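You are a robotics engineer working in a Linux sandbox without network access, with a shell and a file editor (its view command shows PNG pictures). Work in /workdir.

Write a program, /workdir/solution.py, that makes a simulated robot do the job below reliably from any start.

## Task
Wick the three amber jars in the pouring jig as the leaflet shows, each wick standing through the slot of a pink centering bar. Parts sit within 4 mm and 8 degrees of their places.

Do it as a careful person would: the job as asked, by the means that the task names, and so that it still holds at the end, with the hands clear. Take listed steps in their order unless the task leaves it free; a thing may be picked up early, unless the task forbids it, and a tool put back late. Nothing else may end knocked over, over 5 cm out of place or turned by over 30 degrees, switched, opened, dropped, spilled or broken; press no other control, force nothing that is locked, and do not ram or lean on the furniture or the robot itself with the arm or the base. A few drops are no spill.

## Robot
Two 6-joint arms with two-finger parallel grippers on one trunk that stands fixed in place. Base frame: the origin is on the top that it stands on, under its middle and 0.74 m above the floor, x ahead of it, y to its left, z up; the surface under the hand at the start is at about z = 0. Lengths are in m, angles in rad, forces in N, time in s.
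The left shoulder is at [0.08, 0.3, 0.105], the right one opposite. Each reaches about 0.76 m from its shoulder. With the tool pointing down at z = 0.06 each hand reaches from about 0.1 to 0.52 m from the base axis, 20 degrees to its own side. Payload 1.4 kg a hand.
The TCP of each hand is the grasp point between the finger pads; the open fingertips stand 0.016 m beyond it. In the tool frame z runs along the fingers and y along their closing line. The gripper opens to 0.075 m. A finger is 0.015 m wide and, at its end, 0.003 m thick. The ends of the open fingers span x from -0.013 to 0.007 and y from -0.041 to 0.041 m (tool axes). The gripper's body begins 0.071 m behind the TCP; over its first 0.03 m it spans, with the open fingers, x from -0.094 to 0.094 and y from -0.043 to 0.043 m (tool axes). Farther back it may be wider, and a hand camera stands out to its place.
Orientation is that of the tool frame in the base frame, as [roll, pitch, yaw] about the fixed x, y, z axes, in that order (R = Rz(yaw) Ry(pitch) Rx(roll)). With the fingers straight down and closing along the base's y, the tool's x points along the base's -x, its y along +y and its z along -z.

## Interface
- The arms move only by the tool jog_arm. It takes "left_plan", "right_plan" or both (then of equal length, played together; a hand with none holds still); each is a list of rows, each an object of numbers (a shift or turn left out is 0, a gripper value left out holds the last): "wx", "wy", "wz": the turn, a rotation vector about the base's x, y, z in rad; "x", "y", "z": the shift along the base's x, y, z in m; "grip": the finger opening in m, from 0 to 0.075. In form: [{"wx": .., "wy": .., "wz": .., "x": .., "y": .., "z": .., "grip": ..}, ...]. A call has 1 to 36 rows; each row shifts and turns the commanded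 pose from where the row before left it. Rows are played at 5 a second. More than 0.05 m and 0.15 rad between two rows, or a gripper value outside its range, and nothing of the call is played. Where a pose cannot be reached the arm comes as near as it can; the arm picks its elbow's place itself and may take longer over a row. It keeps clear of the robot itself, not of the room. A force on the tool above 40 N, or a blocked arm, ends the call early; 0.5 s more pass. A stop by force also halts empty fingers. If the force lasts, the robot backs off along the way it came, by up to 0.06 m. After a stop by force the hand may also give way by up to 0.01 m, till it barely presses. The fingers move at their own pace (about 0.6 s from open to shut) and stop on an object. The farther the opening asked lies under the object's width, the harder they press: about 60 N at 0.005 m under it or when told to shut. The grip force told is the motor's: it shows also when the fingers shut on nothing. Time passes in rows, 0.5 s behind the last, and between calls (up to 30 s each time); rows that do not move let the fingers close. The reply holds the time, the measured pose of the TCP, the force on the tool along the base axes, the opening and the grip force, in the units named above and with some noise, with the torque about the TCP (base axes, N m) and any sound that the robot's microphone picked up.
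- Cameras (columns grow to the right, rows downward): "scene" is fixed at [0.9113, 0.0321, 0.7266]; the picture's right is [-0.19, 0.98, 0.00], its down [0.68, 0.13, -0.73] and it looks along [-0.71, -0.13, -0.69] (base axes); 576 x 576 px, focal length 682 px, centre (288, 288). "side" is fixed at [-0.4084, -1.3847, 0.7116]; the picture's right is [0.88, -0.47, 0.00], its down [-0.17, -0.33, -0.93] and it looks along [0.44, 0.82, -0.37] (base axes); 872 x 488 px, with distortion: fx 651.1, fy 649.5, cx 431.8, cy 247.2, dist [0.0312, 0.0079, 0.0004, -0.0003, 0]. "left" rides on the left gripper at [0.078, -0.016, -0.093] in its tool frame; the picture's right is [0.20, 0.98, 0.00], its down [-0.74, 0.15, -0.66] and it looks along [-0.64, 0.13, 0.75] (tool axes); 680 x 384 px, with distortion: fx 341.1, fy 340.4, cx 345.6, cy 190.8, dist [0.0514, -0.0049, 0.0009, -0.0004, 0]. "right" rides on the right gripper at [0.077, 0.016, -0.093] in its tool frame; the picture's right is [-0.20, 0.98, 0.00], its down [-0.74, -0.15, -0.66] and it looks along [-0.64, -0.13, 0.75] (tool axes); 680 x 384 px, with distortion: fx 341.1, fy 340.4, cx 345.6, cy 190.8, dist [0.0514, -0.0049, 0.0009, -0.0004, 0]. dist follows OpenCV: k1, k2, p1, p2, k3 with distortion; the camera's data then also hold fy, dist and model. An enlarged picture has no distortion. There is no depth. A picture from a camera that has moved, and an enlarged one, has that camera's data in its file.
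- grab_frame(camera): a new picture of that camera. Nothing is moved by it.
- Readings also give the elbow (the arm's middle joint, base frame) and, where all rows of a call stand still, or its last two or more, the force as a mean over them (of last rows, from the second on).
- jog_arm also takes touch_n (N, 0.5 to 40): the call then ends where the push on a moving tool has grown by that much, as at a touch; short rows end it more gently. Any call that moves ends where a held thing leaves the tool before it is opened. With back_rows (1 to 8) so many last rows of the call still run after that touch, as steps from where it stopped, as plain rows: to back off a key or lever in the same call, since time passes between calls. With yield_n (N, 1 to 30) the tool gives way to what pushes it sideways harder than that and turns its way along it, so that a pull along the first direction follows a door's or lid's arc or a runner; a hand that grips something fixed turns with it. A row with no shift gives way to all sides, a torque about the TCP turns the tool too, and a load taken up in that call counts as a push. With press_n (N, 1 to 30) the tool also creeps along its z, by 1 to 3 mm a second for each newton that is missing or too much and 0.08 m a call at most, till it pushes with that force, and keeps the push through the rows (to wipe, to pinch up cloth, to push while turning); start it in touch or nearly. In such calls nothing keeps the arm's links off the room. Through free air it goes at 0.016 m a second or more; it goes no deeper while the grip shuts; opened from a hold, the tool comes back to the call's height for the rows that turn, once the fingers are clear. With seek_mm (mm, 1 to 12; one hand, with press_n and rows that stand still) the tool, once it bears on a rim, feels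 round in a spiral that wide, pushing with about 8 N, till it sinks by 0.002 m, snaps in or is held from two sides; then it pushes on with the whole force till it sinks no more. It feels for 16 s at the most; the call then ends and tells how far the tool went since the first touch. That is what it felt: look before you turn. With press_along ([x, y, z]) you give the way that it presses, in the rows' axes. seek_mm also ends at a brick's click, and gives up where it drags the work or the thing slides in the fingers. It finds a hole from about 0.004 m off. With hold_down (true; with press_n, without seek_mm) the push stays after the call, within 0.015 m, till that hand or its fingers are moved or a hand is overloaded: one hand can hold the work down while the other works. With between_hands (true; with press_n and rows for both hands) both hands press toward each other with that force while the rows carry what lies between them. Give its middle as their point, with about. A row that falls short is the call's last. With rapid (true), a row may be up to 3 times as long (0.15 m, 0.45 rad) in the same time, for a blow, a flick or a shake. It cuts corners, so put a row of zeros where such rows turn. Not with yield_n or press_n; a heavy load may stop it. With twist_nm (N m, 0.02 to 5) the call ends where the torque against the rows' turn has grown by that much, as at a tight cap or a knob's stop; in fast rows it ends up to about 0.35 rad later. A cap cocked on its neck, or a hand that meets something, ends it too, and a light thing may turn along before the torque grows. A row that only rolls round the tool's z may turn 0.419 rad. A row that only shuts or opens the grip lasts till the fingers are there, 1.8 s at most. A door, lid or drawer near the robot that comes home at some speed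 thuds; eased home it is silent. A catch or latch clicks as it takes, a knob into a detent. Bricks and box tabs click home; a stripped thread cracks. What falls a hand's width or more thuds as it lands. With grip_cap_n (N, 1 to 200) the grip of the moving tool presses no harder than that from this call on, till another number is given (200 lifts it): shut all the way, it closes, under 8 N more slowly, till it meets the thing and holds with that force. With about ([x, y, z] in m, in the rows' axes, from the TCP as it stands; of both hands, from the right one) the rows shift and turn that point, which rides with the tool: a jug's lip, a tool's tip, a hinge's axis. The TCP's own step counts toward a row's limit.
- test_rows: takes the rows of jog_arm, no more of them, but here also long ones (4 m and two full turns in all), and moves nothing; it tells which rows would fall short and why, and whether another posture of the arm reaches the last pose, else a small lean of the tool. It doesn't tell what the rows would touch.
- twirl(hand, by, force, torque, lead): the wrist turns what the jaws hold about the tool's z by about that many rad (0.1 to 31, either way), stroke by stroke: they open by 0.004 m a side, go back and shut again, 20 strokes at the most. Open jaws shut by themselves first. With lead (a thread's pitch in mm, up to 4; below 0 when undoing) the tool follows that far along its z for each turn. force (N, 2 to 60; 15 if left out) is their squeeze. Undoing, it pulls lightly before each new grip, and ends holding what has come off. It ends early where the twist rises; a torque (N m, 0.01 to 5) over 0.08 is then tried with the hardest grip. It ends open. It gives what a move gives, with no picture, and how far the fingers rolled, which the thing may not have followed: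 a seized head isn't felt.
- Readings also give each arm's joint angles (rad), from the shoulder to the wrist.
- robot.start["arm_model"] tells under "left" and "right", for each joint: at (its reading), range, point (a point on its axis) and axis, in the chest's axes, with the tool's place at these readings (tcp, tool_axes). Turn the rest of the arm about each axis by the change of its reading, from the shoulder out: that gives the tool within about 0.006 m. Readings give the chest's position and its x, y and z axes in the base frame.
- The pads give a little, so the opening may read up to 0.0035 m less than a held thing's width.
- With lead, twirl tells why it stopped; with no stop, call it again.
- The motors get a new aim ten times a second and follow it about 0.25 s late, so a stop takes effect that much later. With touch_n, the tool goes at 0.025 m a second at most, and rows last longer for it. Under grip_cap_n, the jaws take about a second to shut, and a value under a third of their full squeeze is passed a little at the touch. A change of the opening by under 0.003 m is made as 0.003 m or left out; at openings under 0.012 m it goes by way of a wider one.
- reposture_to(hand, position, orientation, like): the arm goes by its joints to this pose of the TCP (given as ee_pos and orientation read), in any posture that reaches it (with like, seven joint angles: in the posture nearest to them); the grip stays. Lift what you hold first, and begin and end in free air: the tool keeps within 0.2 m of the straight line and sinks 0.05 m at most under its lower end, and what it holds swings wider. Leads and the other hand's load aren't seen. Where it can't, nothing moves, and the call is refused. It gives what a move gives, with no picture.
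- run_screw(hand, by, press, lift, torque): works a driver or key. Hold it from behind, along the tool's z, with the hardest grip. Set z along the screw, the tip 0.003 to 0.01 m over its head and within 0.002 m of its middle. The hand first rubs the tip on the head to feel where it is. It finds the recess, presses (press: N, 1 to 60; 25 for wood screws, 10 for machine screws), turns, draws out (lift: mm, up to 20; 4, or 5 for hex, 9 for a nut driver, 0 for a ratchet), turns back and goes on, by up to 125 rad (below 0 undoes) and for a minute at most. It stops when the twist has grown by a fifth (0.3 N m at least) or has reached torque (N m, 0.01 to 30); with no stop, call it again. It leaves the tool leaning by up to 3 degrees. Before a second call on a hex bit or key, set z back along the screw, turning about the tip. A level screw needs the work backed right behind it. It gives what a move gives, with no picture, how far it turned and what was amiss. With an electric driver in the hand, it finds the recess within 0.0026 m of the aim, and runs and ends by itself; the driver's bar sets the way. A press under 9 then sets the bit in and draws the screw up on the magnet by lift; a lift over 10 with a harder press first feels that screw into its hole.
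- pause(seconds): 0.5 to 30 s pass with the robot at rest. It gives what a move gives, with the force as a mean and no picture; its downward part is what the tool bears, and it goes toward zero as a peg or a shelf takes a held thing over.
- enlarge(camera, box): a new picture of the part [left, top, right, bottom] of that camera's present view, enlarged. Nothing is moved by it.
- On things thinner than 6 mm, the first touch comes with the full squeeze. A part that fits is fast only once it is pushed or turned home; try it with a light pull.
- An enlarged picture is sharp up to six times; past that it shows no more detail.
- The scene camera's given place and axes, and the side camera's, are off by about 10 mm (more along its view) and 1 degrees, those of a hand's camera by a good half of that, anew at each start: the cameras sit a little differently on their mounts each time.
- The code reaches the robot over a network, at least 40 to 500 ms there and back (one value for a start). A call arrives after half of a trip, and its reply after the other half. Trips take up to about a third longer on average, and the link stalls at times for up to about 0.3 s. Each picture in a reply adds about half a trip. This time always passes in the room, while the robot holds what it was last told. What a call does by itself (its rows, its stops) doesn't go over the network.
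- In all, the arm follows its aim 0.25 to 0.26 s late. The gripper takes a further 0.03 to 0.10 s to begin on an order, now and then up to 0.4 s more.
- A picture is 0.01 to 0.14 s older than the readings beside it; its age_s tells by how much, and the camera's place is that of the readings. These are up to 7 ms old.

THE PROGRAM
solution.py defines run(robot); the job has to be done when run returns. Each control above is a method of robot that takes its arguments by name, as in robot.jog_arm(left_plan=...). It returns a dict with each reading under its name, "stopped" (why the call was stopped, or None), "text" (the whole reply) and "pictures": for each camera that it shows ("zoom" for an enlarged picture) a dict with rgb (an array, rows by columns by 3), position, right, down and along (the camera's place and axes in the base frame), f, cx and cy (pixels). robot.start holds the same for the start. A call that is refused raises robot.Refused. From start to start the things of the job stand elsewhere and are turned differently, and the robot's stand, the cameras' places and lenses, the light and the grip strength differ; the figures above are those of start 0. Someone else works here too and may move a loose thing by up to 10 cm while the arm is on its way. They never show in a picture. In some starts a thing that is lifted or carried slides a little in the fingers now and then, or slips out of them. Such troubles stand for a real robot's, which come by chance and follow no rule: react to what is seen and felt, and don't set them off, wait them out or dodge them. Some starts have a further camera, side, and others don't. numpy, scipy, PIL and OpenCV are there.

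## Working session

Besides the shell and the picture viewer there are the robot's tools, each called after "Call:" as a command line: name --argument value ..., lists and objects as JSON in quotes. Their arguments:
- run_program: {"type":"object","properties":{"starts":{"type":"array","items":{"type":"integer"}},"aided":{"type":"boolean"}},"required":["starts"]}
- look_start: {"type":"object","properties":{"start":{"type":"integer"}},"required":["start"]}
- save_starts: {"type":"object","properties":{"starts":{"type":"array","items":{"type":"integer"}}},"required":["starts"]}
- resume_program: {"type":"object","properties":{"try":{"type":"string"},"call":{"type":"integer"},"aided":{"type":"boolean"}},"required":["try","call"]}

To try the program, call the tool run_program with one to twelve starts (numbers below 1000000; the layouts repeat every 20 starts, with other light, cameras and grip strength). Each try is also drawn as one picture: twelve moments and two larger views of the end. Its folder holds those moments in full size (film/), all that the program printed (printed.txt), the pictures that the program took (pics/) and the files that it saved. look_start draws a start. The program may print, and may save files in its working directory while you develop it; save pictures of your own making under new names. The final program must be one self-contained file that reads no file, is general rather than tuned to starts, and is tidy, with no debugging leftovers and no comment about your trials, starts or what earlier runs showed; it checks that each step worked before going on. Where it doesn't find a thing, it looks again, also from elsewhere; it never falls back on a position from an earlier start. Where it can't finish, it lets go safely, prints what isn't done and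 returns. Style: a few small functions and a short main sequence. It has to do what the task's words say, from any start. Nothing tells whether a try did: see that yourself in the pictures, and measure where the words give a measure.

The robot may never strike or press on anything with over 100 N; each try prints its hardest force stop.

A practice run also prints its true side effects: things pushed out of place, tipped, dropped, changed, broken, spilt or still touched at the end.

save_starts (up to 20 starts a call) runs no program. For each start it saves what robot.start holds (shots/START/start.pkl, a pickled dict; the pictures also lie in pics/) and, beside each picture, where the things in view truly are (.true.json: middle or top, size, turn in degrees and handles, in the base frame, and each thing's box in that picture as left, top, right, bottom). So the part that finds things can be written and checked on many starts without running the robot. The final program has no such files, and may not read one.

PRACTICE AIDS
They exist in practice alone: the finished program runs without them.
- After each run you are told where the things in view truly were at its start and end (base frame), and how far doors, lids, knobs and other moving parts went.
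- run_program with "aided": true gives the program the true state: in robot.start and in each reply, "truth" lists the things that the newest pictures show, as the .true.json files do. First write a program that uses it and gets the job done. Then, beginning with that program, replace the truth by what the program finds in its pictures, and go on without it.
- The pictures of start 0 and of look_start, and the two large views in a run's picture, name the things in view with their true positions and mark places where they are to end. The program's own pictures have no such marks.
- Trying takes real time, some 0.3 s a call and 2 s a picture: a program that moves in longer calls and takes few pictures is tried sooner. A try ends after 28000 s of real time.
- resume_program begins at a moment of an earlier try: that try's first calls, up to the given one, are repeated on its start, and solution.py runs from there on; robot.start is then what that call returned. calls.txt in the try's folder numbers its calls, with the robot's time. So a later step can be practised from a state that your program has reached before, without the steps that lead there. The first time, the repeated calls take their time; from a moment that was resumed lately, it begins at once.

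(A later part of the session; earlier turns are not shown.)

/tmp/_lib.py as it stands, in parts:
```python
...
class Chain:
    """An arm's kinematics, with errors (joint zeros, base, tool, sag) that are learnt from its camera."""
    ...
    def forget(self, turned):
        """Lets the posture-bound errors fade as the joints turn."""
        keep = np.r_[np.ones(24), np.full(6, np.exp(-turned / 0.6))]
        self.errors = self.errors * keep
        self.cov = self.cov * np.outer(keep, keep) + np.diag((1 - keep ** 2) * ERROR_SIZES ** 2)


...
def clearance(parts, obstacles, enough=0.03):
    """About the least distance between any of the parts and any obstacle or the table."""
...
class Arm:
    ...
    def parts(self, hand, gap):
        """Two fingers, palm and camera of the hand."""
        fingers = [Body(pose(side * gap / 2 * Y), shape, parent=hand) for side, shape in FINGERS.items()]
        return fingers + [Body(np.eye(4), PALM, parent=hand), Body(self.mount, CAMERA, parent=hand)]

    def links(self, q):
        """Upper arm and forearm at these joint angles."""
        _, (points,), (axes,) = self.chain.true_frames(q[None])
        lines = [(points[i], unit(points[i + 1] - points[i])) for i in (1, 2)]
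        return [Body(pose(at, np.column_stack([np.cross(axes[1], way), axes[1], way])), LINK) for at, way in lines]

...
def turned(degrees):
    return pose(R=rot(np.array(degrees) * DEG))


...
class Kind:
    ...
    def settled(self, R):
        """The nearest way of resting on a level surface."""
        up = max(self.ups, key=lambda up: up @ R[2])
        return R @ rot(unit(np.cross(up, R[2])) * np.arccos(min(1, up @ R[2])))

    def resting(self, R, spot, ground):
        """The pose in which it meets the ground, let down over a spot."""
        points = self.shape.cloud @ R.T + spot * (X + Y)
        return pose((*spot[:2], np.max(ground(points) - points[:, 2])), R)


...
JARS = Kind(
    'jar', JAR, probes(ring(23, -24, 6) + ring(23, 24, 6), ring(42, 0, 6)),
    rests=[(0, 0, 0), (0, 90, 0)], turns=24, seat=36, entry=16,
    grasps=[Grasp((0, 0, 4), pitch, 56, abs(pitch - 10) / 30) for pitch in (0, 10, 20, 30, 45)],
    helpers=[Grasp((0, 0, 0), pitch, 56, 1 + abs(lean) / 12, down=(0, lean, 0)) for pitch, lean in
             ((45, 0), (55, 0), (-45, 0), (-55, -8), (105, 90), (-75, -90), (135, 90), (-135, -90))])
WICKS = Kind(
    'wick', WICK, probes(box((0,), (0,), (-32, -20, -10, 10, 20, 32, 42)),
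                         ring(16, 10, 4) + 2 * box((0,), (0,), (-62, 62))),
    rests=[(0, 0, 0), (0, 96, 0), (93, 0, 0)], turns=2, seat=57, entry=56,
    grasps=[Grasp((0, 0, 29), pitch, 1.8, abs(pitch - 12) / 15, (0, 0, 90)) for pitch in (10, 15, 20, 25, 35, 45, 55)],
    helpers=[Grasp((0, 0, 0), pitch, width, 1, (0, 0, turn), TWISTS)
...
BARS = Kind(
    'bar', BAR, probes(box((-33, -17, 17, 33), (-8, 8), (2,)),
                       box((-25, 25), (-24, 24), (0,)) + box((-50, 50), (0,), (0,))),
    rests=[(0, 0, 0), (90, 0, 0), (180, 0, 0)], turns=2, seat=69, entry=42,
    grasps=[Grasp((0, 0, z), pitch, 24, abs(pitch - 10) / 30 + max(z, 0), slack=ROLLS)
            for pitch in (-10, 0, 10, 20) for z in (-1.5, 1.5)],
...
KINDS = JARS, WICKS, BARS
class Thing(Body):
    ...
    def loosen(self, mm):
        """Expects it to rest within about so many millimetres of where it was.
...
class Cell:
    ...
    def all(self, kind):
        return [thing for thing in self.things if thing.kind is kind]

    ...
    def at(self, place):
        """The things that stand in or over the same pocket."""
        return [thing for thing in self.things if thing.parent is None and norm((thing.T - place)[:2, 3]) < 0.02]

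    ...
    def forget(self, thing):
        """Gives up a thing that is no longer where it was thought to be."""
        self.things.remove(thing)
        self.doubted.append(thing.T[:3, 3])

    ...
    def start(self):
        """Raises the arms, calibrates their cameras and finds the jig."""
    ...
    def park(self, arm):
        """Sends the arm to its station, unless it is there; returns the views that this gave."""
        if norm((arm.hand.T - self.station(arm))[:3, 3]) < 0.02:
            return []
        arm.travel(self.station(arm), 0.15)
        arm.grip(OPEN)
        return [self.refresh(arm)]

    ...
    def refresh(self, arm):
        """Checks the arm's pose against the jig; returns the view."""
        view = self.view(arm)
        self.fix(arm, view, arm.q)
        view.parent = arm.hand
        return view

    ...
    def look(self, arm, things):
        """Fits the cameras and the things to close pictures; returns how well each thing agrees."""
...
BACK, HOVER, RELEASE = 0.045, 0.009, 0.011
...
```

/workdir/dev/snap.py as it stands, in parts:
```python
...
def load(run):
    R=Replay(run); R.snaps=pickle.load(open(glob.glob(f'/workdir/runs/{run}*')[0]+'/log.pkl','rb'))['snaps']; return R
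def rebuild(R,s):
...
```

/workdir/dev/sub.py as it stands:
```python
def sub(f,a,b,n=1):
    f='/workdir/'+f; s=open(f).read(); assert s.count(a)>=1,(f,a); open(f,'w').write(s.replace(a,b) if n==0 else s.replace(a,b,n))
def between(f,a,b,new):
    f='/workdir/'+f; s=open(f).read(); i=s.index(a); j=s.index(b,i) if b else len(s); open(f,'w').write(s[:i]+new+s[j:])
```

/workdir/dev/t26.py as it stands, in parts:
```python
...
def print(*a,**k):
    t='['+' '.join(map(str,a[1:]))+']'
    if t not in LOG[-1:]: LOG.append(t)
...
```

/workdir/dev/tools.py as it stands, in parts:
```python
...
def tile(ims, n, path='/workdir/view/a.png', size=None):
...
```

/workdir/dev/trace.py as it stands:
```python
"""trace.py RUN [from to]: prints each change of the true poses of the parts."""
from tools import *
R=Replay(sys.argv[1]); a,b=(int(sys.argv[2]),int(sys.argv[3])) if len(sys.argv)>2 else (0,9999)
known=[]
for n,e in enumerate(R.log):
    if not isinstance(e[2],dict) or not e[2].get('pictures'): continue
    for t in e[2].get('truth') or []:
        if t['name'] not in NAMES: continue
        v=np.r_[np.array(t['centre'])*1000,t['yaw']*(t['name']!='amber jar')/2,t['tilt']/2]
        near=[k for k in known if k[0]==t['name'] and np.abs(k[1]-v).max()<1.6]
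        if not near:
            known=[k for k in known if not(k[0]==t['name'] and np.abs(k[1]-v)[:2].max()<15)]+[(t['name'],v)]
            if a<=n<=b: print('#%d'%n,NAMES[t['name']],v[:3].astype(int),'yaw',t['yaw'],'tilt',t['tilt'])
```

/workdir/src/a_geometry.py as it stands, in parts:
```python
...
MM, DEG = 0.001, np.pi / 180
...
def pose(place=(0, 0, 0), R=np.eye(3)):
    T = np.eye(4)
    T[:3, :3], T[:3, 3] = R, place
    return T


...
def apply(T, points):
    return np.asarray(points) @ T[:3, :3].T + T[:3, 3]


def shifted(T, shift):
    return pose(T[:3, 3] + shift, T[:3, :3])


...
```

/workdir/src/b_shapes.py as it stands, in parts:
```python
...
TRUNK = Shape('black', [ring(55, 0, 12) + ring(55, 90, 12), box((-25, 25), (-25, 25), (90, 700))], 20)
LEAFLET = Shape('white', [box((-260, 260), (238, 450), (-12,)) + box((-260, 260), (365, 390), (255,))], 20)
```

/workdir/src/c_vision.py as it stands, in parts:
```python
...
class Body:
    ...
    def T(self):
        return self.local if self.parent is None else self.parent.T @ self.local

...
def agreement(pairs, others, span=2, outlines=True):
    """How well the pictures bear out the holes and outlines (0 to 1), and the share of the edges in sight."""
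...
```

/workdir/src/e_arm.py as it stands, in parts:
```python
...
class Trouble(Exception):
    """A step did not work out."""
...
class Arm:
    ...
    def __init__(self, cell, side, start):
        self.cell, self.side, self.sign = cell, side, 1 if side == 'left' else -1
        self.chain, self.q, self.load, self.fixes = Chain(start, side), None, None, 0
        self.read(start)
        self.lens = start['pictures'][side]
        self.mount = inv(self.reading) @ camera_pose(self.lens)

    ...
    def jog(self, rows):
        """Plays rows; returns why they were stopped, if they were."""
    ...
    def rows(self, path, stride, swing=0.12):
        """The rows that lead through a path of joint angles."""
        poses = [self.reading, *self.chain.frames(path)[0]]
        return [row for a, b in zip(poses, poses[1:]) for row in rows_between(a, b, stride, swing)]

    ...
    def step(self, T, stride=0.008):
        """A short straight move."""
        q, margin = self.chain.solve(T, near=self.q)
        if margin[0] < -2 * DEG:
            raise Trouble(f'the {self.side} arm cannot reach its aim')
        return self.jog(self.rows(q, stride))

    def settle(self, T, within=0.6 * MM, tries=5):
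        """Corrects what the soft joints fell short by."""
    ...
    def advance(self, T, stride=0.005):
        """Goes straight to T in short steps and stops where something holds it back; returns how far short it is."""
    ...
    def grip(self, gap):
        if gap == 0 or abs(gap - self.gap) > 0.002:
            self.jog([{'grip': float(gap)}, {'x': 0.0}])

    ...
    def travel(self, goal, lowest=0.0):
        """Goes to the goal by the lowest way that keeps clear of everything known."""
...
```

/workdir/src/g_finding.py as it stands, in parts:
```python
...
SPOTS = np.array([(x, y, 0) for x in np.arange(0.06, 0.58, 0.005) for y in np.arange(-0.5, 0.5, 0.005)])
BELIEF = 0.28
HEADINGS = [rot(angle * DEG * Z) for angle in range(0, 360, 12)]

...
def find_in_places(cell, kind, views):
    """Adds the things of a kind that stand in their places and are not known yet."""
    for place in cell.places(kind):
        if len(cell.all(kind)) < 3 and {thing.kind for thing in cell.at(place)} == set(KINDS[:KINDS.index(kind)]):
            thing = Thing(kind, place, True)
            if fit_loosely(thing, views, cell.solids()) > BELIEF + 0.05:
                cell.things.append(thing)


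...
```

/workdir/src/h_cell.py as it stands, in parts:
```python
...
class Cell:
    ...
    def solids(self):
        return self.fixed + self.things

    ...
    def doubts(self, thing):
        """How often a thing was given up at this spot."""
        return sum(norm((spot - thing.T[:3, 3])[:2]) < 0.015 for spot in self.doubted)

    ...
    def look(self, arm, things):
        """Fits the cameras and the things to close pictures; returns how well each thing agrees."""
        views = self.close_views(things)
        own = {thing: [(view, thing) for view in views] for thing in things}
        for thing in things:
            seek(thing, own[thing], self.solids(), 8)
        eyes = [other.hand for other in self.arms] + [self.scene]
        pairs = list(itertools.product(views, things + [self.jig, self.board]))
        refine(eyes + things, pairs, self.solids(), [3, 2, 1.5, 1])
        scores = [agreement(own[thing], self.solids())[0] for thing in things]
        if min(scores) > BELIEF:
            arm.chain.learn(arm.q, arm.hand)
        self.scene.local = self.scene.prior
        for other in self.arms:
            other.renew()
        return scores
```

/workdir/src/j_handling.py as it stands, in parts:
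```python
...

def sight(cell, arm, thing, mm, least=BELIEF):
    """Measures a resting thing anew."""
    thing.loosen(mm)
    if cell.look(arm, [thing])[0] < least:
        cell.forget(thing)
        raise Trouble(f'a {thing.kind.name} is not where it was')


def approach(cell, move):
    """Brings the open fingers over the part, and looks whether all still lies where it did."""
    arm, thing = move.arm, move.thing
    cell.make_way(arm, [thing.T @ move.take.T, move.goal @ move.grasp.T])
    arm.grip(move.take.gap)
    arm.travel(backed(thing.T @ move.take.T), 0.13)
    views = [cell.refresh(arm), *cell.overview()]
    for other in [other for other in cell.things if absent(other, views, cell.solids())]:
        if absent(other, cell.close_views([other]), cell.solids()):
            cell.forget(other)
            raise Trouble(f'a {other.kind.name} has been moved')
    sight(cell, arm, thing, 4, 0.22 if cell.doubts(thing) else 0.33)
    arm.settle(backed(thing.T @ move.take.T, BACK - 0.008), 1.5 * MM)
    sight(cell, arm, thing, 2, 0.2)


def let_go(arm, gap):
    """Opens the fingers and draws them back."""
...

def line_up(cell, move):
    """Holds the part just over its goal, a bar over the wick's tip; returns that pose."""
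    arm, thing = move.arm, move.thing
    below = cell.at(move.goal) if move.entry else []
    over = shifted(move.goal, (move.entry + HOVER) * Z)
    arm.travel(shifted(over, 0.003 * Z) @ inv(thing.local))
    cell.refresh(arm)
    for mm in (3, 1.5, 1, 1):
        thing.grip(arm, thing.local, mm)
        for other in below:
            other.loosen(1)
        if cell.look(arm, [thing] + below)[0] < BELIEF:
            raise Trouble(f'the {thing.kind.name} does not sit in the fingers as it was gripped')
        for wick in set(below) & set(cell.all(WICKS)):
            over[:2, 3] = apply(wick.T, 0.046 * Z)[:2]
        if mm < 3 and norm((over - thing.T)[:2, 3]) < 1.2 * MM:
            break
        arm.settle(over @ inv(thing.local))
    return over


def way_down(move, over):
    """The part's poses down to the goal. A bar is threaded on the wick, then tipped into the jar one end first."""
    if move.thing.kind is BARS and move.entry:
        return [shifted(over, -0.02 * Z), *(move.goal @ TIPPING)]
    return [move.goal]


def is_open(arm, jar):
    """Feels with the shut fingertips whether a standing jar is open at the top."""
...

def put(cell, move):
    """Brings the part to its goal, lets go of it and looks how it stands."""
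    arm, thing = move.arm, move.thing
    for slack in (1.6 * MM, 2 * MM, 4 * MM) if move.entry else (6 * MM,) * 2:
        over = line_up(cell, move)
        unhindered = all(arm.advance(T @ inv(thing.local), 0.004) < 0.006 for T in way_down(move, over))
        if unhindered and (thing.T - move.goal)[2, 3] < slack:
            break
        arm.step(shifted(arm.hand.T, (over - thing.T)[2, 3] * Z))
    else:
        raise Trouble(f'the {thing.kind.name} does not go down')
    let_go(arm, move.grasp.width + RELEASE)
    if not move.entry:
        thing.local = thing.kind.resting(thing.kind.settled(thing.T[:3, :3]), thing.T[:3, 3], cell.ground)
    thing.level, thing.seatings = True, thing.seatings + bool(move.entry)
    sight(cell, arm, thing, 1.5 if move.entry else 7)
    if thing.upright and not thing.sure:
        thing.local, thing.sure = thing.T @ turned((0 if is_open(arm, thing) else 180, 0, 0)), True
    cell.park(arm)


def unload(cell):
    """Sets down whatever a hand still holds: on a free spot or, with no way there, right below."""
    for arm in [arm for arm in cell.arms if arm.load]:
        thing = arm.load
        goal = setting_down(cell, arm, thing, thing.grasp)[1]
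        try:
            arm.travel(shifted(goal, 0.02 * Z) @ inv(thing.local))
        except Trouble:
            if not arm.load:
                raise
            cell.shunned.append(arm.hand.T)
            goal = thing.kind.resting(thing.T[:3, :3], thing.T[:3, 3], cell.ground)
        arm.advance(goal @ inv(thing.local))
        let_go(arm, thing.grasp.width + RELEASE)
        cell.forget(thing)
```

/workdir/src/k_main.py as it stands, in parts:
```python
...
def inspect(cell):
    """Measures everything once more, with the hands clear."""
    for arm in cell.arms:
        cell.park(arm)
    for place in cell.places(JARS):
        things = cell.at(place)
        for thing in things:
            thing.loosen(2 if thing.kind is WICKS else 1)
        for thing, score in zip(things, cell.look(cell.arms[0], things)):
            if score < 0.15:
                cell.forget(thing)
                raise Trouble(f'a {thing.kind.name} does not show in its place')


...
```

```bash
cd /workdir/dev; cat tools.py | head -60; grep -n "" ../runs/024_start42/calls.txt | sed -n '360,386p' | cut -c1-150; ls ../runs/024_start42/film
```

```text
import glob, pickle, json, sys, os
def load_src(upto='z'):
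    code = ''.join(open(f).read() for f in sorted(glob.glob('/workdir/src/*.py')) if os.path.basename(f)[0] <= upto)
    open('/tmp/_lib.py', 'w').write(code)
    return compile(code, '/tmp/_lib.py', 'exec')
import numpy as np, cv2
np.set_printoptions(precision=2, suppress=True, linewidth=200)
def unpack(p):
    p = dict(p)
    if 'png' in p: p['rgb'] = cv2.imdecode(p['png'], 1)[:, :, ::-1]
    return p
def cam_pose(p):
    from scipy.spatial.transform import Rotation
    T = np.eye(4); T[:3, :3] = Rotation.from_matrix(np.column_stack([p['right'], p['down'], p['along']])).as_matrix(); T[:3, 3] = p['position']
    return T
def truth(i):
    T = {}
    for f in glob.glob(f'/workdir/shots/{i}/pics/*.true.json'):
        for t in json.load(open(f))['things']: T[(t['name'], tuple(t['centre']))] = t
    return list(T.values())
def draw(view, conts, k=1, crop=None):
    im = np.ascontiguousarray(((view.image/255) ** 0.8 * 255).astype(np.uint8)[:, :, ::-1])
    im = cv2.resize(im, None, fx=k, fy=k, interpolation=cv2.INTER_CUBIC)
    for c in conts:
        for p, o in zip(c.pixels, c.outline):
            q = np.round(((p + 0.5) * k - 0.5) * 16).astype(int)
            cv2.circle(im, (int(q[0]), int(q[1])), 10, (0, 255, 0) if o else (255, 255, 0), -1, cv2.LINE_AA, 4)
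    return im
def tile(ims, n, path='/workdir/view/a.png', size=None):
    if size: 
        out = []
        for i in ims:
            s = min(size[0] / i.shape[1], size[1] / i.shape[0]); j = cv2.resize(i, None, fx=s, fy=s, interpolation=cv2.INTER_AREA)
            o = np.zeros((size[1], size[0], 3), np.uint8); o[:j.shape[0], :j.shape[1]] = j[:size[1], :size[0]]; out.append(o)
        ims = out
    ims = list(ims)
    while len(ims) % n: ims.append(np.zeros_like(ims[0]))
    cv2.imwrite(path, np.vstack([np.hstack(ims[i:i + n]) for i in range(0, len(ims), n)]))
class Replay:
    replay = True
    class Refused(Exception): pass
    class End(BaseException): pass
    def __init__(s, folder, strict=False):
        folder = glob.glob(f'/workdir/runs/{folder}*')[0] if not folder.startswith('/') else folder
        L = pickle.load(open(folder + '/log.pkl', 'rb')); s.start, s.log, s.i, s.truth = L['start'], L['log'], 0, L['start'].get('truth')
        fs = [f for f in sorted(glob.glob(folder + '/pics/*.png'), key=lambda f: int(os.path.basename(f).split('_')[0])) if not os.path.basename(f).startswith('000_')]
        s.files, k = {}, 0
        for i, e in enumerate(s.log):
            if isinstance(e[2], dict) and e[2]['pictures']: s.files[i] = fs[k]; k += 1
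    def __getattr__(s, name):
        def call(**kw):
            while s.i < len(s.log) and s.log[s.i][0] != name and 'jog_arm' in (name, s.log[s.i][0]):
                if name == 'jog_arm': return s.last
                s.last = s.log[s.i][2]; s.i += 1
            if s.i >= len(s.log): raise Replay.End()
            n, k, r = s.log[s.i]
            assert n == name, (s.i, n, name)
            if isinstance(r, str): s.i += 1; raise Replay.Refused(r)
            r = dict(r)
            if r['pictures']: r['pictures'] = {c: dict(p, rgb=cv2.imread(s.files[s.i])[:, :, ::-1]) for c, p in r['pictures'].items()}
360:360 470.9 s jog_arm
361:361 472.9 s jog_arm
362:362 473.1 s grab_frame
363:363 473.2 s grab_frame
364:364 473.4 s enlarge
365:365 473.5 s enlarge
366:366 473.6 s enlarge
367:367 474.9 s jog_arm
368:368 475.9 s jog_arm
369:369 476.7 s jog_arm
370:370 477.5 s jog_arm
371:371 478.3 s jog_arm
372:372 478.4 s enlarge
373:373 478.5 s enlarge
374:374 478.6 s enlarge
375:375 479.7 s jog_arm
376:376 480.7 s jog_arm
377:377 481.7 s jog_arm
378:378 482.7 s jog_arm
379:379 483.9 s jog_arm
380:380 485.0 s jog_arm
381:381 493.2 s jog_arm
382:382 494.3 s jog_arm
383:383 494.4 s grab_frame
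384:384 494.6 s enlarge
385:385 494.7 s enlarge
386:386 494.9 s enlarge
00_0s.png
01_32s.png
02_78s.png
03_129s.png
04_176s.png
05_237s.png
06_314s.png
07_392s.png
08_521s.png
09_585s.png
10_676s.png
11_751s.png
```

```bash
cd /workdir/dev; cat > t35.py <<'EOF'
from snap import *
R=load('024_start42')
ims=[cv2.imread(R.files[k]) for k in (361,362,127,128) if k in R.files]
print([ (k,R.log[k][1]) for k in (361,362,127,128)])
tile(ims,2,size=(680,576))
for n in (363,371,128,132):
    s=[s for s in R.snaps if s['n']==n and s['what']=='look'][0]; c,arm,things=rebuild(R,s)
    print(n,(arm.hand.T[:3,3]*1000).round(),arm.hand.T[:3,2].round(2),[round(clearance([p],c.leaflet,0.1)*1000) for p in arm.parts(arm.hand,arm.gap)+arm.links(arm.q)], c.jig.T[:3,3])
print([t for t in R.start['truth'] if t['name']=='leaflet'])
EOF
python3 t35.py
```

```text
[(361, {'camera': 'right'}), (362, {'camera': 'scene'}), (127, {'camera': 'scene'}), (128, {'camera': 'left', 'box': [122, 0, 545, 239]})]
363 [428. -36.  65.] [-0.37  0.46 -0.8 ] [23, 51, 4, 100, 51, 42] [ 0.28 -0.01  0.01]
371 [426. -31.  53.] [-0.39  0.43 -0.81] [16, 39, -5, 100, 52, 32] [ 0.28 -0.01  0.01]
128 [467. 148. 105.] [ 0.17 -0.06 -0.98] [52, 63, 44, 100, 55, 94] [ 0.28 -0.01  0.01]
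132 [469. 147.  95.] [ 0.17 -0.06 -0.98] [46, 58, 38, 100, 55, 94] [ 0.28 -0.01  0.01]
[{'name': 'leaflet', 'centre': [0.628, -0.031, 0.133], 'size': [0.42, 0.193, 0.265], 'yaw': -89.0, 'tilt': 0, 'foot_top_z': [0.0, 0.265]}]
```

View /workdir/view/a.png

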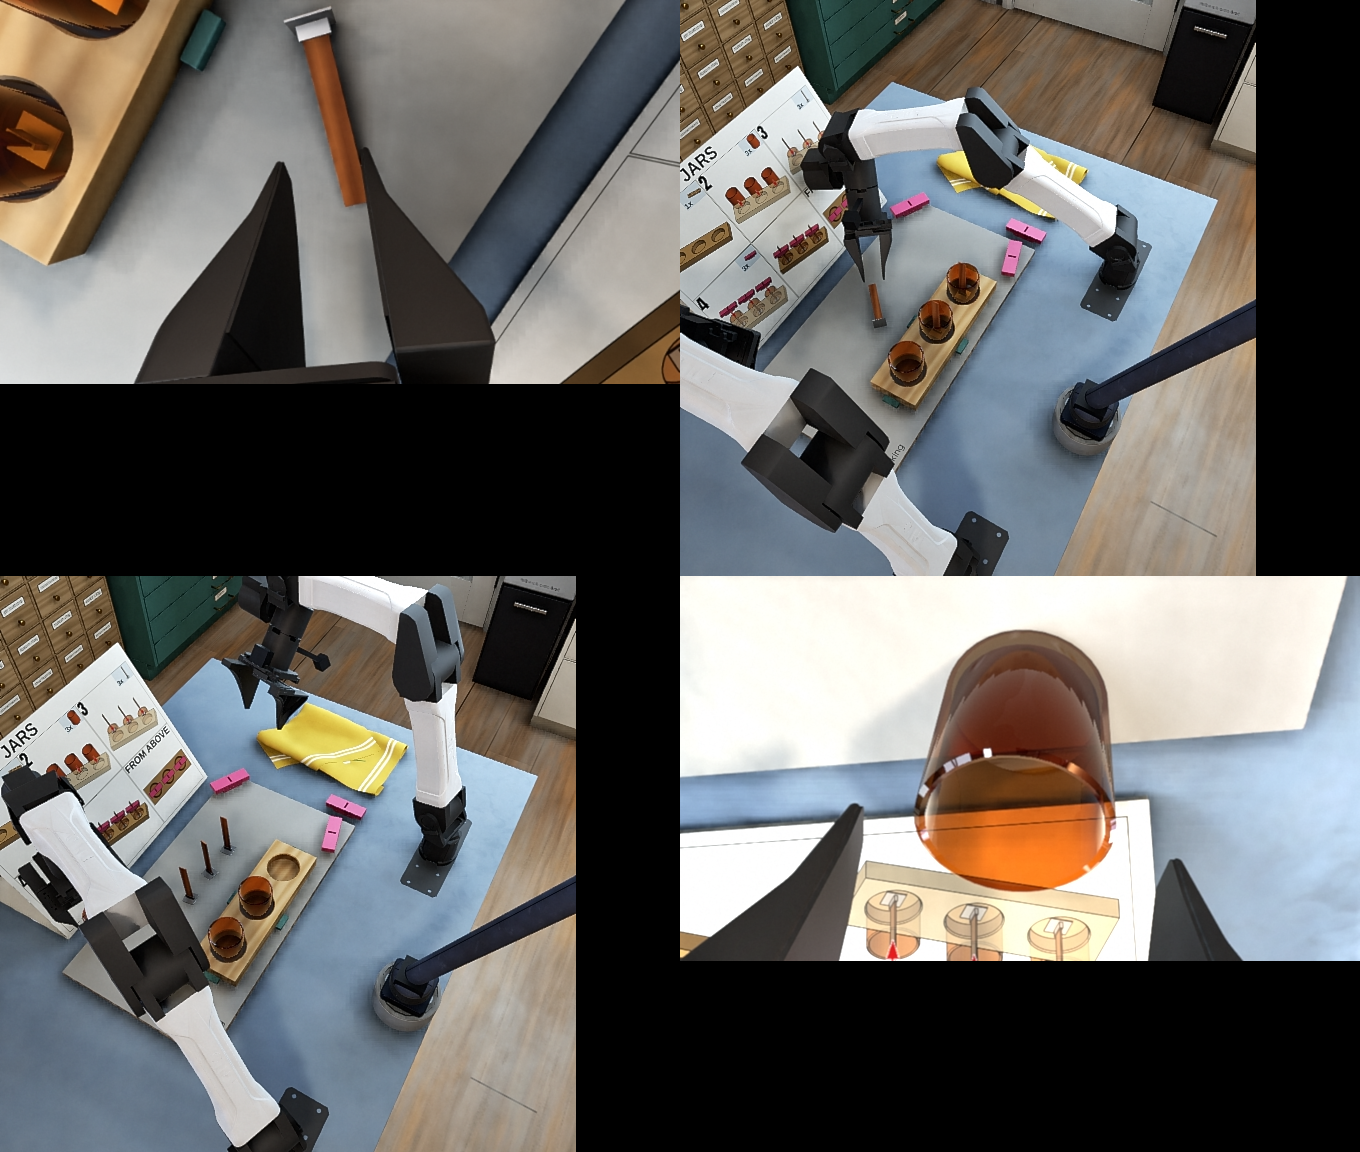

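```bash
cd /workdir; cat > /tmp/e4.py <<'EOF'
import sys; sys.path.insert(0,'/workdir/dev')
from sub import *
sub('src/b_shapes.py','(365, 390), (255,)','(345, 390), (255,)')
f='src/e_arm.py'
sub(f,'''        self.chain, self.q, self.load, self.fixes = Chain(start, side), None, None, 0
''','''        self.chain, self.q, self.load, self.fixes, self.trail = Chain(start, side), None, None, 0, []
''')
sub(f,'''        return self.jog(self.rows(q, stride))
''','''        rows = self.rows(q, stride)
        self.trail += rows
        return self.jog(rows)

    def retrace(self, mark):
        """Undoes the steps since the trail was this long, and with them any push that they built up."""
        self.jog([{axis: -value for axis, value in row.items()} for row in self.trail[mark:][::-1]])
''')
f='src/j_handling.py'
between(f,'def line_up(','def way_down','''def line_up(cell, move):
    """Holds the part just over its goal, a bar over the wick's tip; returns that pose."""
    arm, thing, unclear = move.arm, move.thing, []
    things = [thing] + (cell.at(move.goal) if move.entry else [])
    over = shifted(move.goal, (move.entry + HOVER) * Z)
    arm.travel(shifted(over, 0.003 * Z) @ inv(thing.local))
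    cell.refresh(arm)
    for mm in (3, 1.5, 1, 1):
        thing.grip(arm, thing.local, mm)
        for below in things[1:]:
            below.loosen(4 if below in unclear else 1)
        unclear = [other for other, score in zip(things, cell.look(arm, things)) if score < BELIEF]
        if thing in unclear:
            raise Trouble(f'the {thing.kind.name} does not sit in the fingers as it was gripped')
        for wick in set(things[1:]) & set(cell.all(WICKS)):
            over[:2, 3] = apply(wick.T, 0.046 * Z)[:2]
        if mm < 3 and not unclear and norm((over - thing.T)[:2, 3]) < 1.2 * MM:
            break
        arm.settle(over @ inv(thing.local))
    if unclear:
        cell.forget(unclear[0])
        raise Trouble(f'a {unclear[0].kind.name} does not show in its place')
    return over


''')
between(f,'def put(','def unload','''def lower(cell, move):
    """Brings the part down to its goal; where it is held up, backs out and lines it up again."""
    arm, thing = move.arm, move.thing
    for slack in (1.6 * MM, 2 * MM, 4 * MM) if move.entry else (6 * MM,) * 2:
        way, mark = way_down(move, line_up(cell, move)), len(arm.trail)
        if all(arm.advance(T @ inv(thing.local), 0.004) < 0.006 for T in way) and (thing.T - move.goal)[2, 3] < slack:
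            return
        arm.retrace(mark)
    raise Trouble(f'the {thing.kind.name} does not go down')


def put(cell, move):
    """Sets the part down, lets go of it and looks how it stands. A bar's slot has drawn its wick to the middle."""
    arm, thing = move.arm, move.thing
    lower(cell, move)
    let_go(arm, move.grasp.width + RELEASE)
    if not move.entry:
        thing.local = thing.kind.resting(thing.kind.settled(thing.T[:3, :3]), thing.T[:3, 3], cell.ground)
    thing.level, thing.seatings = True, thing.seatings + bool(move.entry)
    sight(cell, arm, thing, 1.5 if move.entry else 7)
    for wick in set(cell.at(thing.T)) & set(cell.all(WICKS)) if thing.kind is BARS else []:
        wick.local = shifted(move.goal, (WICKS.seat - BARS.seat) * Z)
    if thing.upright and not thing.sure:
        thing.local, thing.sure = thing.T @ turned((0 if is_open(arm, thing) else 180, 0, 0)), True
    cell.park(arm)


''')
sub(f,'''    for wick in set(cell.at(thing.T)) & set(cell.all(WICKS)) if thing.kind is BARS else []:
''','''    for wick in set(cell.at(move.goal)) & set(cell.all(WICKS)) if thing.kind is BARS and move.entry else []:
''')
sub('src/k_main.py','if score < 0.15:','if score < 0.25:')
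sub('src/g_finding.py','''        if len(cell.all(kind)) < 3 and {thing.kind for thing in cell.at(place)} == set(KINDS[:KINDS.index(kind)]):
''','''        lacking = [other for other in KINDS if all(thing.kind is not other for thing in cell.at(place))]
        if len(cell.all(kind)) < 3 and lacking[:1] == [kind]:
''')
EOF
python3 /tmp/e4.py; sed -n '/^def way_down/,/^def is_open/p' src/j_handling.py; cd dev; export OMP_NUM_THREADS=1; (python3 t26.py 0 19 > /tmp/t26a.txt 2>&1 &  python3 t26.py 20 39 > /tmp/t26b.txt 2>&1; wait); cat /tmp/t26a.txt /tmp/t26b.txt | cut -c1-170
```

```text
def way_down(move, over):
    """The part's poses down to the goal. A bar is threaded on the wick, then tipped into the jar one end first."""
    if move.thing.kind is BARS and move.entry:
        return [shifted(over, -0.02 * Z), *(move.goal @ TIPPING)]
    return [move.goal]


def is_open(arm, jar):
0 23s ok Lj Lj Rj Rw Rw Rw Rb Rb Rb* Rb
1 25s ok Lj Rj Rj Rw Rw Rw Rb Rb Rb* Rb
2 11s ok Lj Lj Lj Rw Lw Rw Rb Rb Rb
3 12s ok Lj Rj Rj Rw Lw Rw Rb Rb Lb aside
4 11s ok Lj Lj Lj Lw Rw Lw Rb Rb Rb
5 13s ok Lj Lj Lj Lw Rw Lw Rb Rb Lb12 aside
6 14s ok Lj Rj Lj Rw Rw Lw Rb Rb Rb
7 33s ok Lj Lj Rj Lw Rw Lw Rb Rb Rb* Rb
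8 29s ok Rj Lj Rj aside Rw Rw Rw Rb Rb Rb* Rb
9 14s ok Lj Rj Lj Rw Lw Rw Rb Rb Rb
10 13s ok Lj Lj Lj Lw Rw Lw Rb Rb Rb
11 15s ok Lj Lj Lj Lw Rw Lw Rb Lb aside Rb
12 13s ok Lj Lj Lj Lw Rw Lw Rb Rb Rb
13 13s ok Lj Lj Lj Lw Rw Lw Rb Rb Lb
14 12s ok Lj Lj Lj Rw Rw Rw Rb Rb Lb
15 12s ok Lj Rj Lj Rw Rw Rw Rb Rb Rb
16 12s ok Lj Lj Lj Lw Rw Lw Rb Rb Rb8
17 12s ok Lj Lj Rj Lw Rw Lw Lb Rb Rb
18 12s ok Lj Lj Rj aside Rw Rw Rw Rb Rb Rb
19 13s ok Lj Lj Rj Lw Lw Rw Lb Rb Rb9
20 27s ok mvj(252,148) Lj mvj(417,147) Lj Rj mvw(424,-78) Rw Rw mvw(370,-128) Rw Rb Rb Rb* Rb
21 28s ok Lj Rj Rj mvw(366,-189) Rw mvw(465,-3) Rw Lw Rb mvb(364,-220) Rb Rb* mvb(347,-283) Rb
22 16s ok mvj(186,172) Lj Lj mvj(422,84) Rj mvw(364,-71) Rw mvw(406,-34) Lw mvw(415,-1) Rw Rb Rb Rb
23 16s ok Lj Rj mvj(400,-133) Rj Rw Lw Rw Rb mvb(385,-316) Rb mvb(198,-208) Rb
24 20s ok mvj(289,197) Lj mvj(359,209) Lj Lj Lw mvw(356,-13) Rw Lw mvb(139,-180) Rb Rb mvb(476,-274) Rb
25 19s ok mvj(330,230) Lj mvj(373,411) Lj mvj(388,244) Lj Lw Rw Lw mvb(357,-124) Rb Rb Lb12 aside
26 18s ok mvj(296,245) Lj Rj Lj Rw mvw(313,-123) Rw mvw(404,-5) Lw mvb(321,-279) Rb Rb Rb
27 39s ok Lj mvj(443,223) Lj mvj(452,-77) Rj mvw(407,102) Lw Rw Lw mvb(363,-287) Rb Rb Rb* Rb
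28 32s ok Rj Lj Rj aside mvw(394,-126) Rw Rw Rw Rb mvb(400,-312) Rb Rb* mvb(367,-304) Rb
29 20s ok mvj(318,178) Rj Lj Lj mvw(298,-60) Rw Lw Rw Rb mvb(368,-1) Rb Lb
30 15s ok mvj(270,216) Lj Lj Lj mvw(436,105) Lw mvw(376,-146) Rw mvw(439,-52) Rw Rb Rb mvb(305,-280) Rb
31 15s ok Lj mvj(384,166) Lj mvj(419,189) Lj Lw mvw(358,-48) Rw mvw(483,16) Lw Rb Lb aside Rb
32 15s ok mvj(279,235) Lj Lj Lj Lw Rw Lw mvb(393,-145) Rb Rb mvb(210,-275) Rb
33 16s ok mvj(252,226) Lj Lj mvj(420,172) Lj mvw(372,86) Lw Rw mvw(343,-26) Lw mvb(377,-177) Rb Rb Lb
34 16s ok mvj(321,292) Lj Lj mvj(323,135) Lj mvw(405,-123) Rw Rw mvw(387,-212) Rw mvb(244,-275) Rb Rb Lb
35 16s ok mvj(342,229) Lj Rj Lj Rw Rw mvw(371,-183) Rw mvb(172,-268) Rb mvb(437,-149) Rb Rb
36 15s ok mvj(369,207) Lj mvj(277,337) Lj mvj(429,194) Lj mvw(449,-12) Rw mvw(447,40) Lw Rw Rb Rb Rb8
37 13s ok Lj Lj mvj(459,-35) Rj Lw mvw(373,-31) Rw mvw(442,13) Lw Lb Rb Rb
38 16s ok mvj(270,209) Lj Lj mvj(424,24) Rj mvw(340,-73) Rw Rw Lw Rb Rb mvb(454,-115) Rb
39 17s ok Lj Lj mvj(331,-72) Rj mvw(341,210) Lw Lw Rw mvb(356,-43) Lb mvb(199,-129) Lb aside Rb9
```

```bash
cd /workdir; f(){ awk -F'[# ]' -v a=$2 -v b=$3 '$2>=a && $2<=b' runs/024_start$1/dbg.txt | grep -v "fix \|settle\|grip [1-9]" | sed 's/look hand \[[^]]*\]//' | cut -c1-170; }; f 46 630 700; echo; f 55 620 660; echo; f 52 440 460; echo; f 51 680 790; cd dev; python3 trace.py 024_start46 630 700;  python3 trace.py 024_start55 620 660; python3 trace.py 024_start52 440 470
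```

```text
#630 CHAOS drop bar 6
#640 FIND bar 2 -> 3 err(1.9 0.6 -0.0 y0 t180/180 z8)
#642 PLAN right bar [ 202. -373.    8.] -> [ 352. -274.   49.] relay g49 cost 6.0
#646    | bar 0.82 err(0.3 0.1 0.2 y1 t180/180 z8) d[1.5 -0.7 -0.3|0.4 -0.2 -0.4]
#650    | bar 0.83 err(0.1 0.3 0.9 y0 t179/180 z8) d[0.2 0.1 -0.6|0.7 0.3 0.3]
#653 #658   advance short -0.2 [0.2 -0.6 0.2|-0.0 0.1 0.1]
#659   grip 0.0 -> 22.8 [-0.0 -0.1 -0.3|0.1 -0.1 0.1]
#662    | bar 0.77 err(0.1 0.2 -0.0 y-1 t74/74 z62) held[-0.2 0.1 1.2|-0.1 -0.4 0.2]
#669    | bar 0.78 err(-0.3 -0.8 0.7 y-1 t74/74 z58) held[-0.1 0.2 1.2|-0.0 -0.4 0.1]
#671 #674   advance short 0.4 [-0.6 1.9 0.2|0.2 -0.0 0.2]
#677    | bar 0.21 FAR(334 -268 20) d[-0.1 0.1 -0.1|0.2 0.2 0.6]
#687 FIND bar 2 -> 3 err(0.1 -0.2 0.2 y0 t0/0 z20)
#687 PLAN right bar [ 324. -301.   20.] -> [246. -75.  81.]  g4 cost 6.8
#691    | bar 0.88 err(0.3 -0.6 0.2 y0 t0/0 z20) d[-0.2 -0.5 -0.1|-0.4 0.0 -0.2]
#695    | bar 0.87 err(0.3 -0.6 0.2 y0 t0/0 z20) d[0.0 0.0 0.0|-0.5 0.0 0.0]
#698 #703   advance short 0.2 [-0.1 -0.7 -0.2|0.1 -0.1 -0.2]

#621   grip 0.0 -> 23.4 [-0.1 0.1 0.2|-0.2 0.3 0.0]
#622 CHAOS drop bar 5
#632 FOUND IN PLACE bar FAR(261 -158 81)
#632 PLAN right bar [ 279. -158.   81.] -> [ 299. -158.   81.]  g0 cost 4.4
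#636    | bar 0.19 FAR(260 -153 82) d[-4.2 1.4 1.3|3.7 0.4 -0.3]
#647 FIND bar 2 -> 3 err(-0.1 -0.1 -0.4 y-0 t0/0 z8)

#443    | bar 0.73 err(0.2 -0.3 0.1 y-0 t18/18 z15) d[-0.8 -0.4 0.7|-0.7 0.7 0.3]
#447    | bar 0.74 err(0.2 -0.3 0.0 y-0 t18/18 z15) d[-0.0 0.1 -0.0|-0.0 -0.1 -0.1]
#450 #455   advance short 0.0 [-1.6 -0.0 -0.0|0.1 -0.1 -0.0]
#456   grip 0.0 -> 23.8 [-0.0 -0.1 0.9|-0.1 -0.0 -0.0]

#693 PLAN left bar [ 199. -157.    6.] -> [291. 120.  81.]  g4 cost 4.5
#699    | bar 0.90 err(-0.3 -0.3 0.1 y-0 t0/0 z8) d[0.1 0.6 1.7|-0.0 -0.1 0.1]
#705    | bar 0.90 err(-0.4 -0.2 0.1 y-1 t0/0 z8) d[0.0 0.1 0.0|-0.2 -0.1 -0.0]
#707 #713   advance short -0.4 [-0.8 0.1 0.4|-0.1 0.2 -0.0]
#714   grip 0.0 -> 23.4 [0.0 0.0 -0.3|-0.0 -0.0 -0.0]
#717    | bar 0.64 err(0.5 -0.0 1.2 y-0 t0/1 z136) held[0.1 -0.2 0.2|-0.3 -0.4 -0.1] | jar 0.62 err(0.7 0.3 0.2 t1/0 z48) d[0.3 0.2 0.2|0.5 -0.3 -0.0] | wick 0.74 err(0.1
#721    | bar 0.72 err(0.4 -0.5 0.4 y0 t0/1 z132) held[0.2 -0.2 0.2|-0.5 -0.2 -0.0] | jar 0.59 err(0.8 0.2 0.5 t0/0 z48) d[0.1 -0.0 0.4|0.4 -0.1 -0.0] | wick 0.78 err(0.2
#724 #730   advance short -1.2 [0.3 -0.7 1.1|-0.0 -0.0 -0.1]
#730 #735   advance short 0.3 [-0.1 -0.1 -0.3|-0.3 -0.4 0.2]
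#735 #737   advance short -0.0 [-0.4 0.6 0.1|0.2 0.1 0.0]
#737 #739   advance short 0.3 [-0.3 0.6 -0.1|-0.2 -0.1 0.1]
#739 #741   advance short 0.3 [-1.0 0.3 -0.3|-0.1 -0.4 0.3]
#741 #743   advance short 0.2 [0.2 0.0 -0.1|0.2 0.2 -0.2]
#746    | bar 0.87 err(-0.2 -0.2 0.1 y-0 t0/0 z81) d[-0.5 -0.2 0.1|0.1 0.2 0.7]
#752 PLAN left bar [290. 121.  81.] -> [396. 232.  20.] relay g4 cost 2.0
#758    | bar 0.86 err(-0.3 -0.3 0.1 y-0 t0/0 z81) d[0.1 -0.1 -0.0|0.2 0.3 -0.0]
#762    | bar 0.86 err(-0.3 -0.3 0.1 y-0 t0/0 z81) d[-0.1 0.0 -0.0|0.2 0.3 0.0]
#765 #771   advance short 0.5 [0.1 0.0 -0.5|-0.1 0.0 -0.1]
#772   grip 0.0 -> 23.6 [-0.1 -0.8 0.5|0.4 -0.2 -0.1]
#773 CHAOS drop bar 9
#783 FIND bar 2 -> 3 err(-0.1 0.7 -0.1 y0 t90/90 z24)
#783 PLAN left wick [292. 119.  66.] -> [291. 120.  69.]  g1 cost 0.9
#787    | wick 0.65 err(0.0 0.2 -0.2 y0 t0/0 z69) d[-0.0 -2.1 2.4|-0.1 -0.0 -0.9]
#632 bar [ 183 -369    8] yaw -7.0 tilt 180
#661 bar [ 335 -268   62] yaw -131.0 tilt 74
#669 bar [ 336 -269   58] yaw -130.0 tilt 74
#677 bar [ 307 -297   20] yaw -132.0 tilt 0
#624 bar [ 182 -185    8] yaw 125.0 tilt 0
#458 bar [ 372 -156   20] yaw 74.0 tilt 180
```

```bash
cd /workdir; cat > /tmp/e5.py <<'EOF'
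import sys; sys.path.insert(0,'/workdir/dev')
from sub import *
sub('src/g_finding.py','BELIEF = 0.28\n','FAINT, CLEAR = 0.28, 0.35\n')
sub('src/g_finding.py','BELIEF + 0.05','CLEAR')
sub('src/g_finding.py','BELIEF','FAINT')
sub('src/h_cell.py','''        scores = [agreement(own[thing], self.solids())[0] for thing in things]
        if min(scores) > BELIEF:''','''        scores = [agreement(own[thing], self.solids())[0] * (1.4 if thing.kind is JARS else 1) for thing in things]
        if min(scores) > CLEAR:''')
sub('src/h_cell.py','''returns how well each thing agrees."""''','''returns how well each thing agrees, glass made up for."""''')
f='src/j_handling.py'
between(f,'def sight(','def approach','''def sight(cell, arm, thing, mm):
    """Measures a resting thing anew. Where it was given up before and found again, a fainter fit will do."""
    thing.loosen(mm)
    if cell.look(arm, [thing])[0] < (FAINT if cell.doubts(thing) else CLEAR):
        cell.forget(thing)
        raise Trouble(f'a {thing.kind.name} is not where it was')


''')
sub(f,'sight(cell, arm, thing, 4, 0.22 if cell.doubts(thing) else 0.33)','sight(cell, arm, thing, 4)')
sub(f,'sight(cell, arm, thing, 2, 0.2)','sight(cell, arm, thing, 2)')
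sub(f,'if score < BELIEF]','if score < FAINT]')
sub('src/k_main.py','if score < 0.25:','if score < CLEAR:')
EOF
python3 /tmp/e5.py; grep -n "BELIEF\|FAINT\|CLEAR" src/*.py dev/*.py | cut -c1-160; awk 'length>120 {print FILENAME":"FNR": "length}' src/*.py; ./build.sh dev/logger.py dev/recorder.py
```

```text
src/g_finding.py:4:FAINT, CLEAR = 0.28, 0.35
src/g_finding.py:114:            if fit_loosely(thing, views, cell.solids()) > CLEAR:
src/g_finding.py:135:        if score + 0.5 * max(0, hints[0][0] - 0.6) > FAINT and free(thing.T):
src/h_cell.py:240:        if min(scores) > CLEAR:
src/j_handling.py:10:    if cell.look(arm, [thing])[0] < (FAINT if cell.doubts(thing) else CLEAR):
src/j_handling.py:68:        unclear = [other for other, score in zip(things, cell.look(arm, things)) if score < FAINT]
src/k_main.py:45:            if score < CLEAR:
dev/t13.py:3:R=Replay('008_start7'); c=Cell(R); c.start(); views=c.survey(); BELIEF=0.15
dev/t14.py:4:  R=Replay('008_start'+n); c=Cell(R); c.start(); views=c.survey(); BELIEF=0.15
1766 solution.py
```

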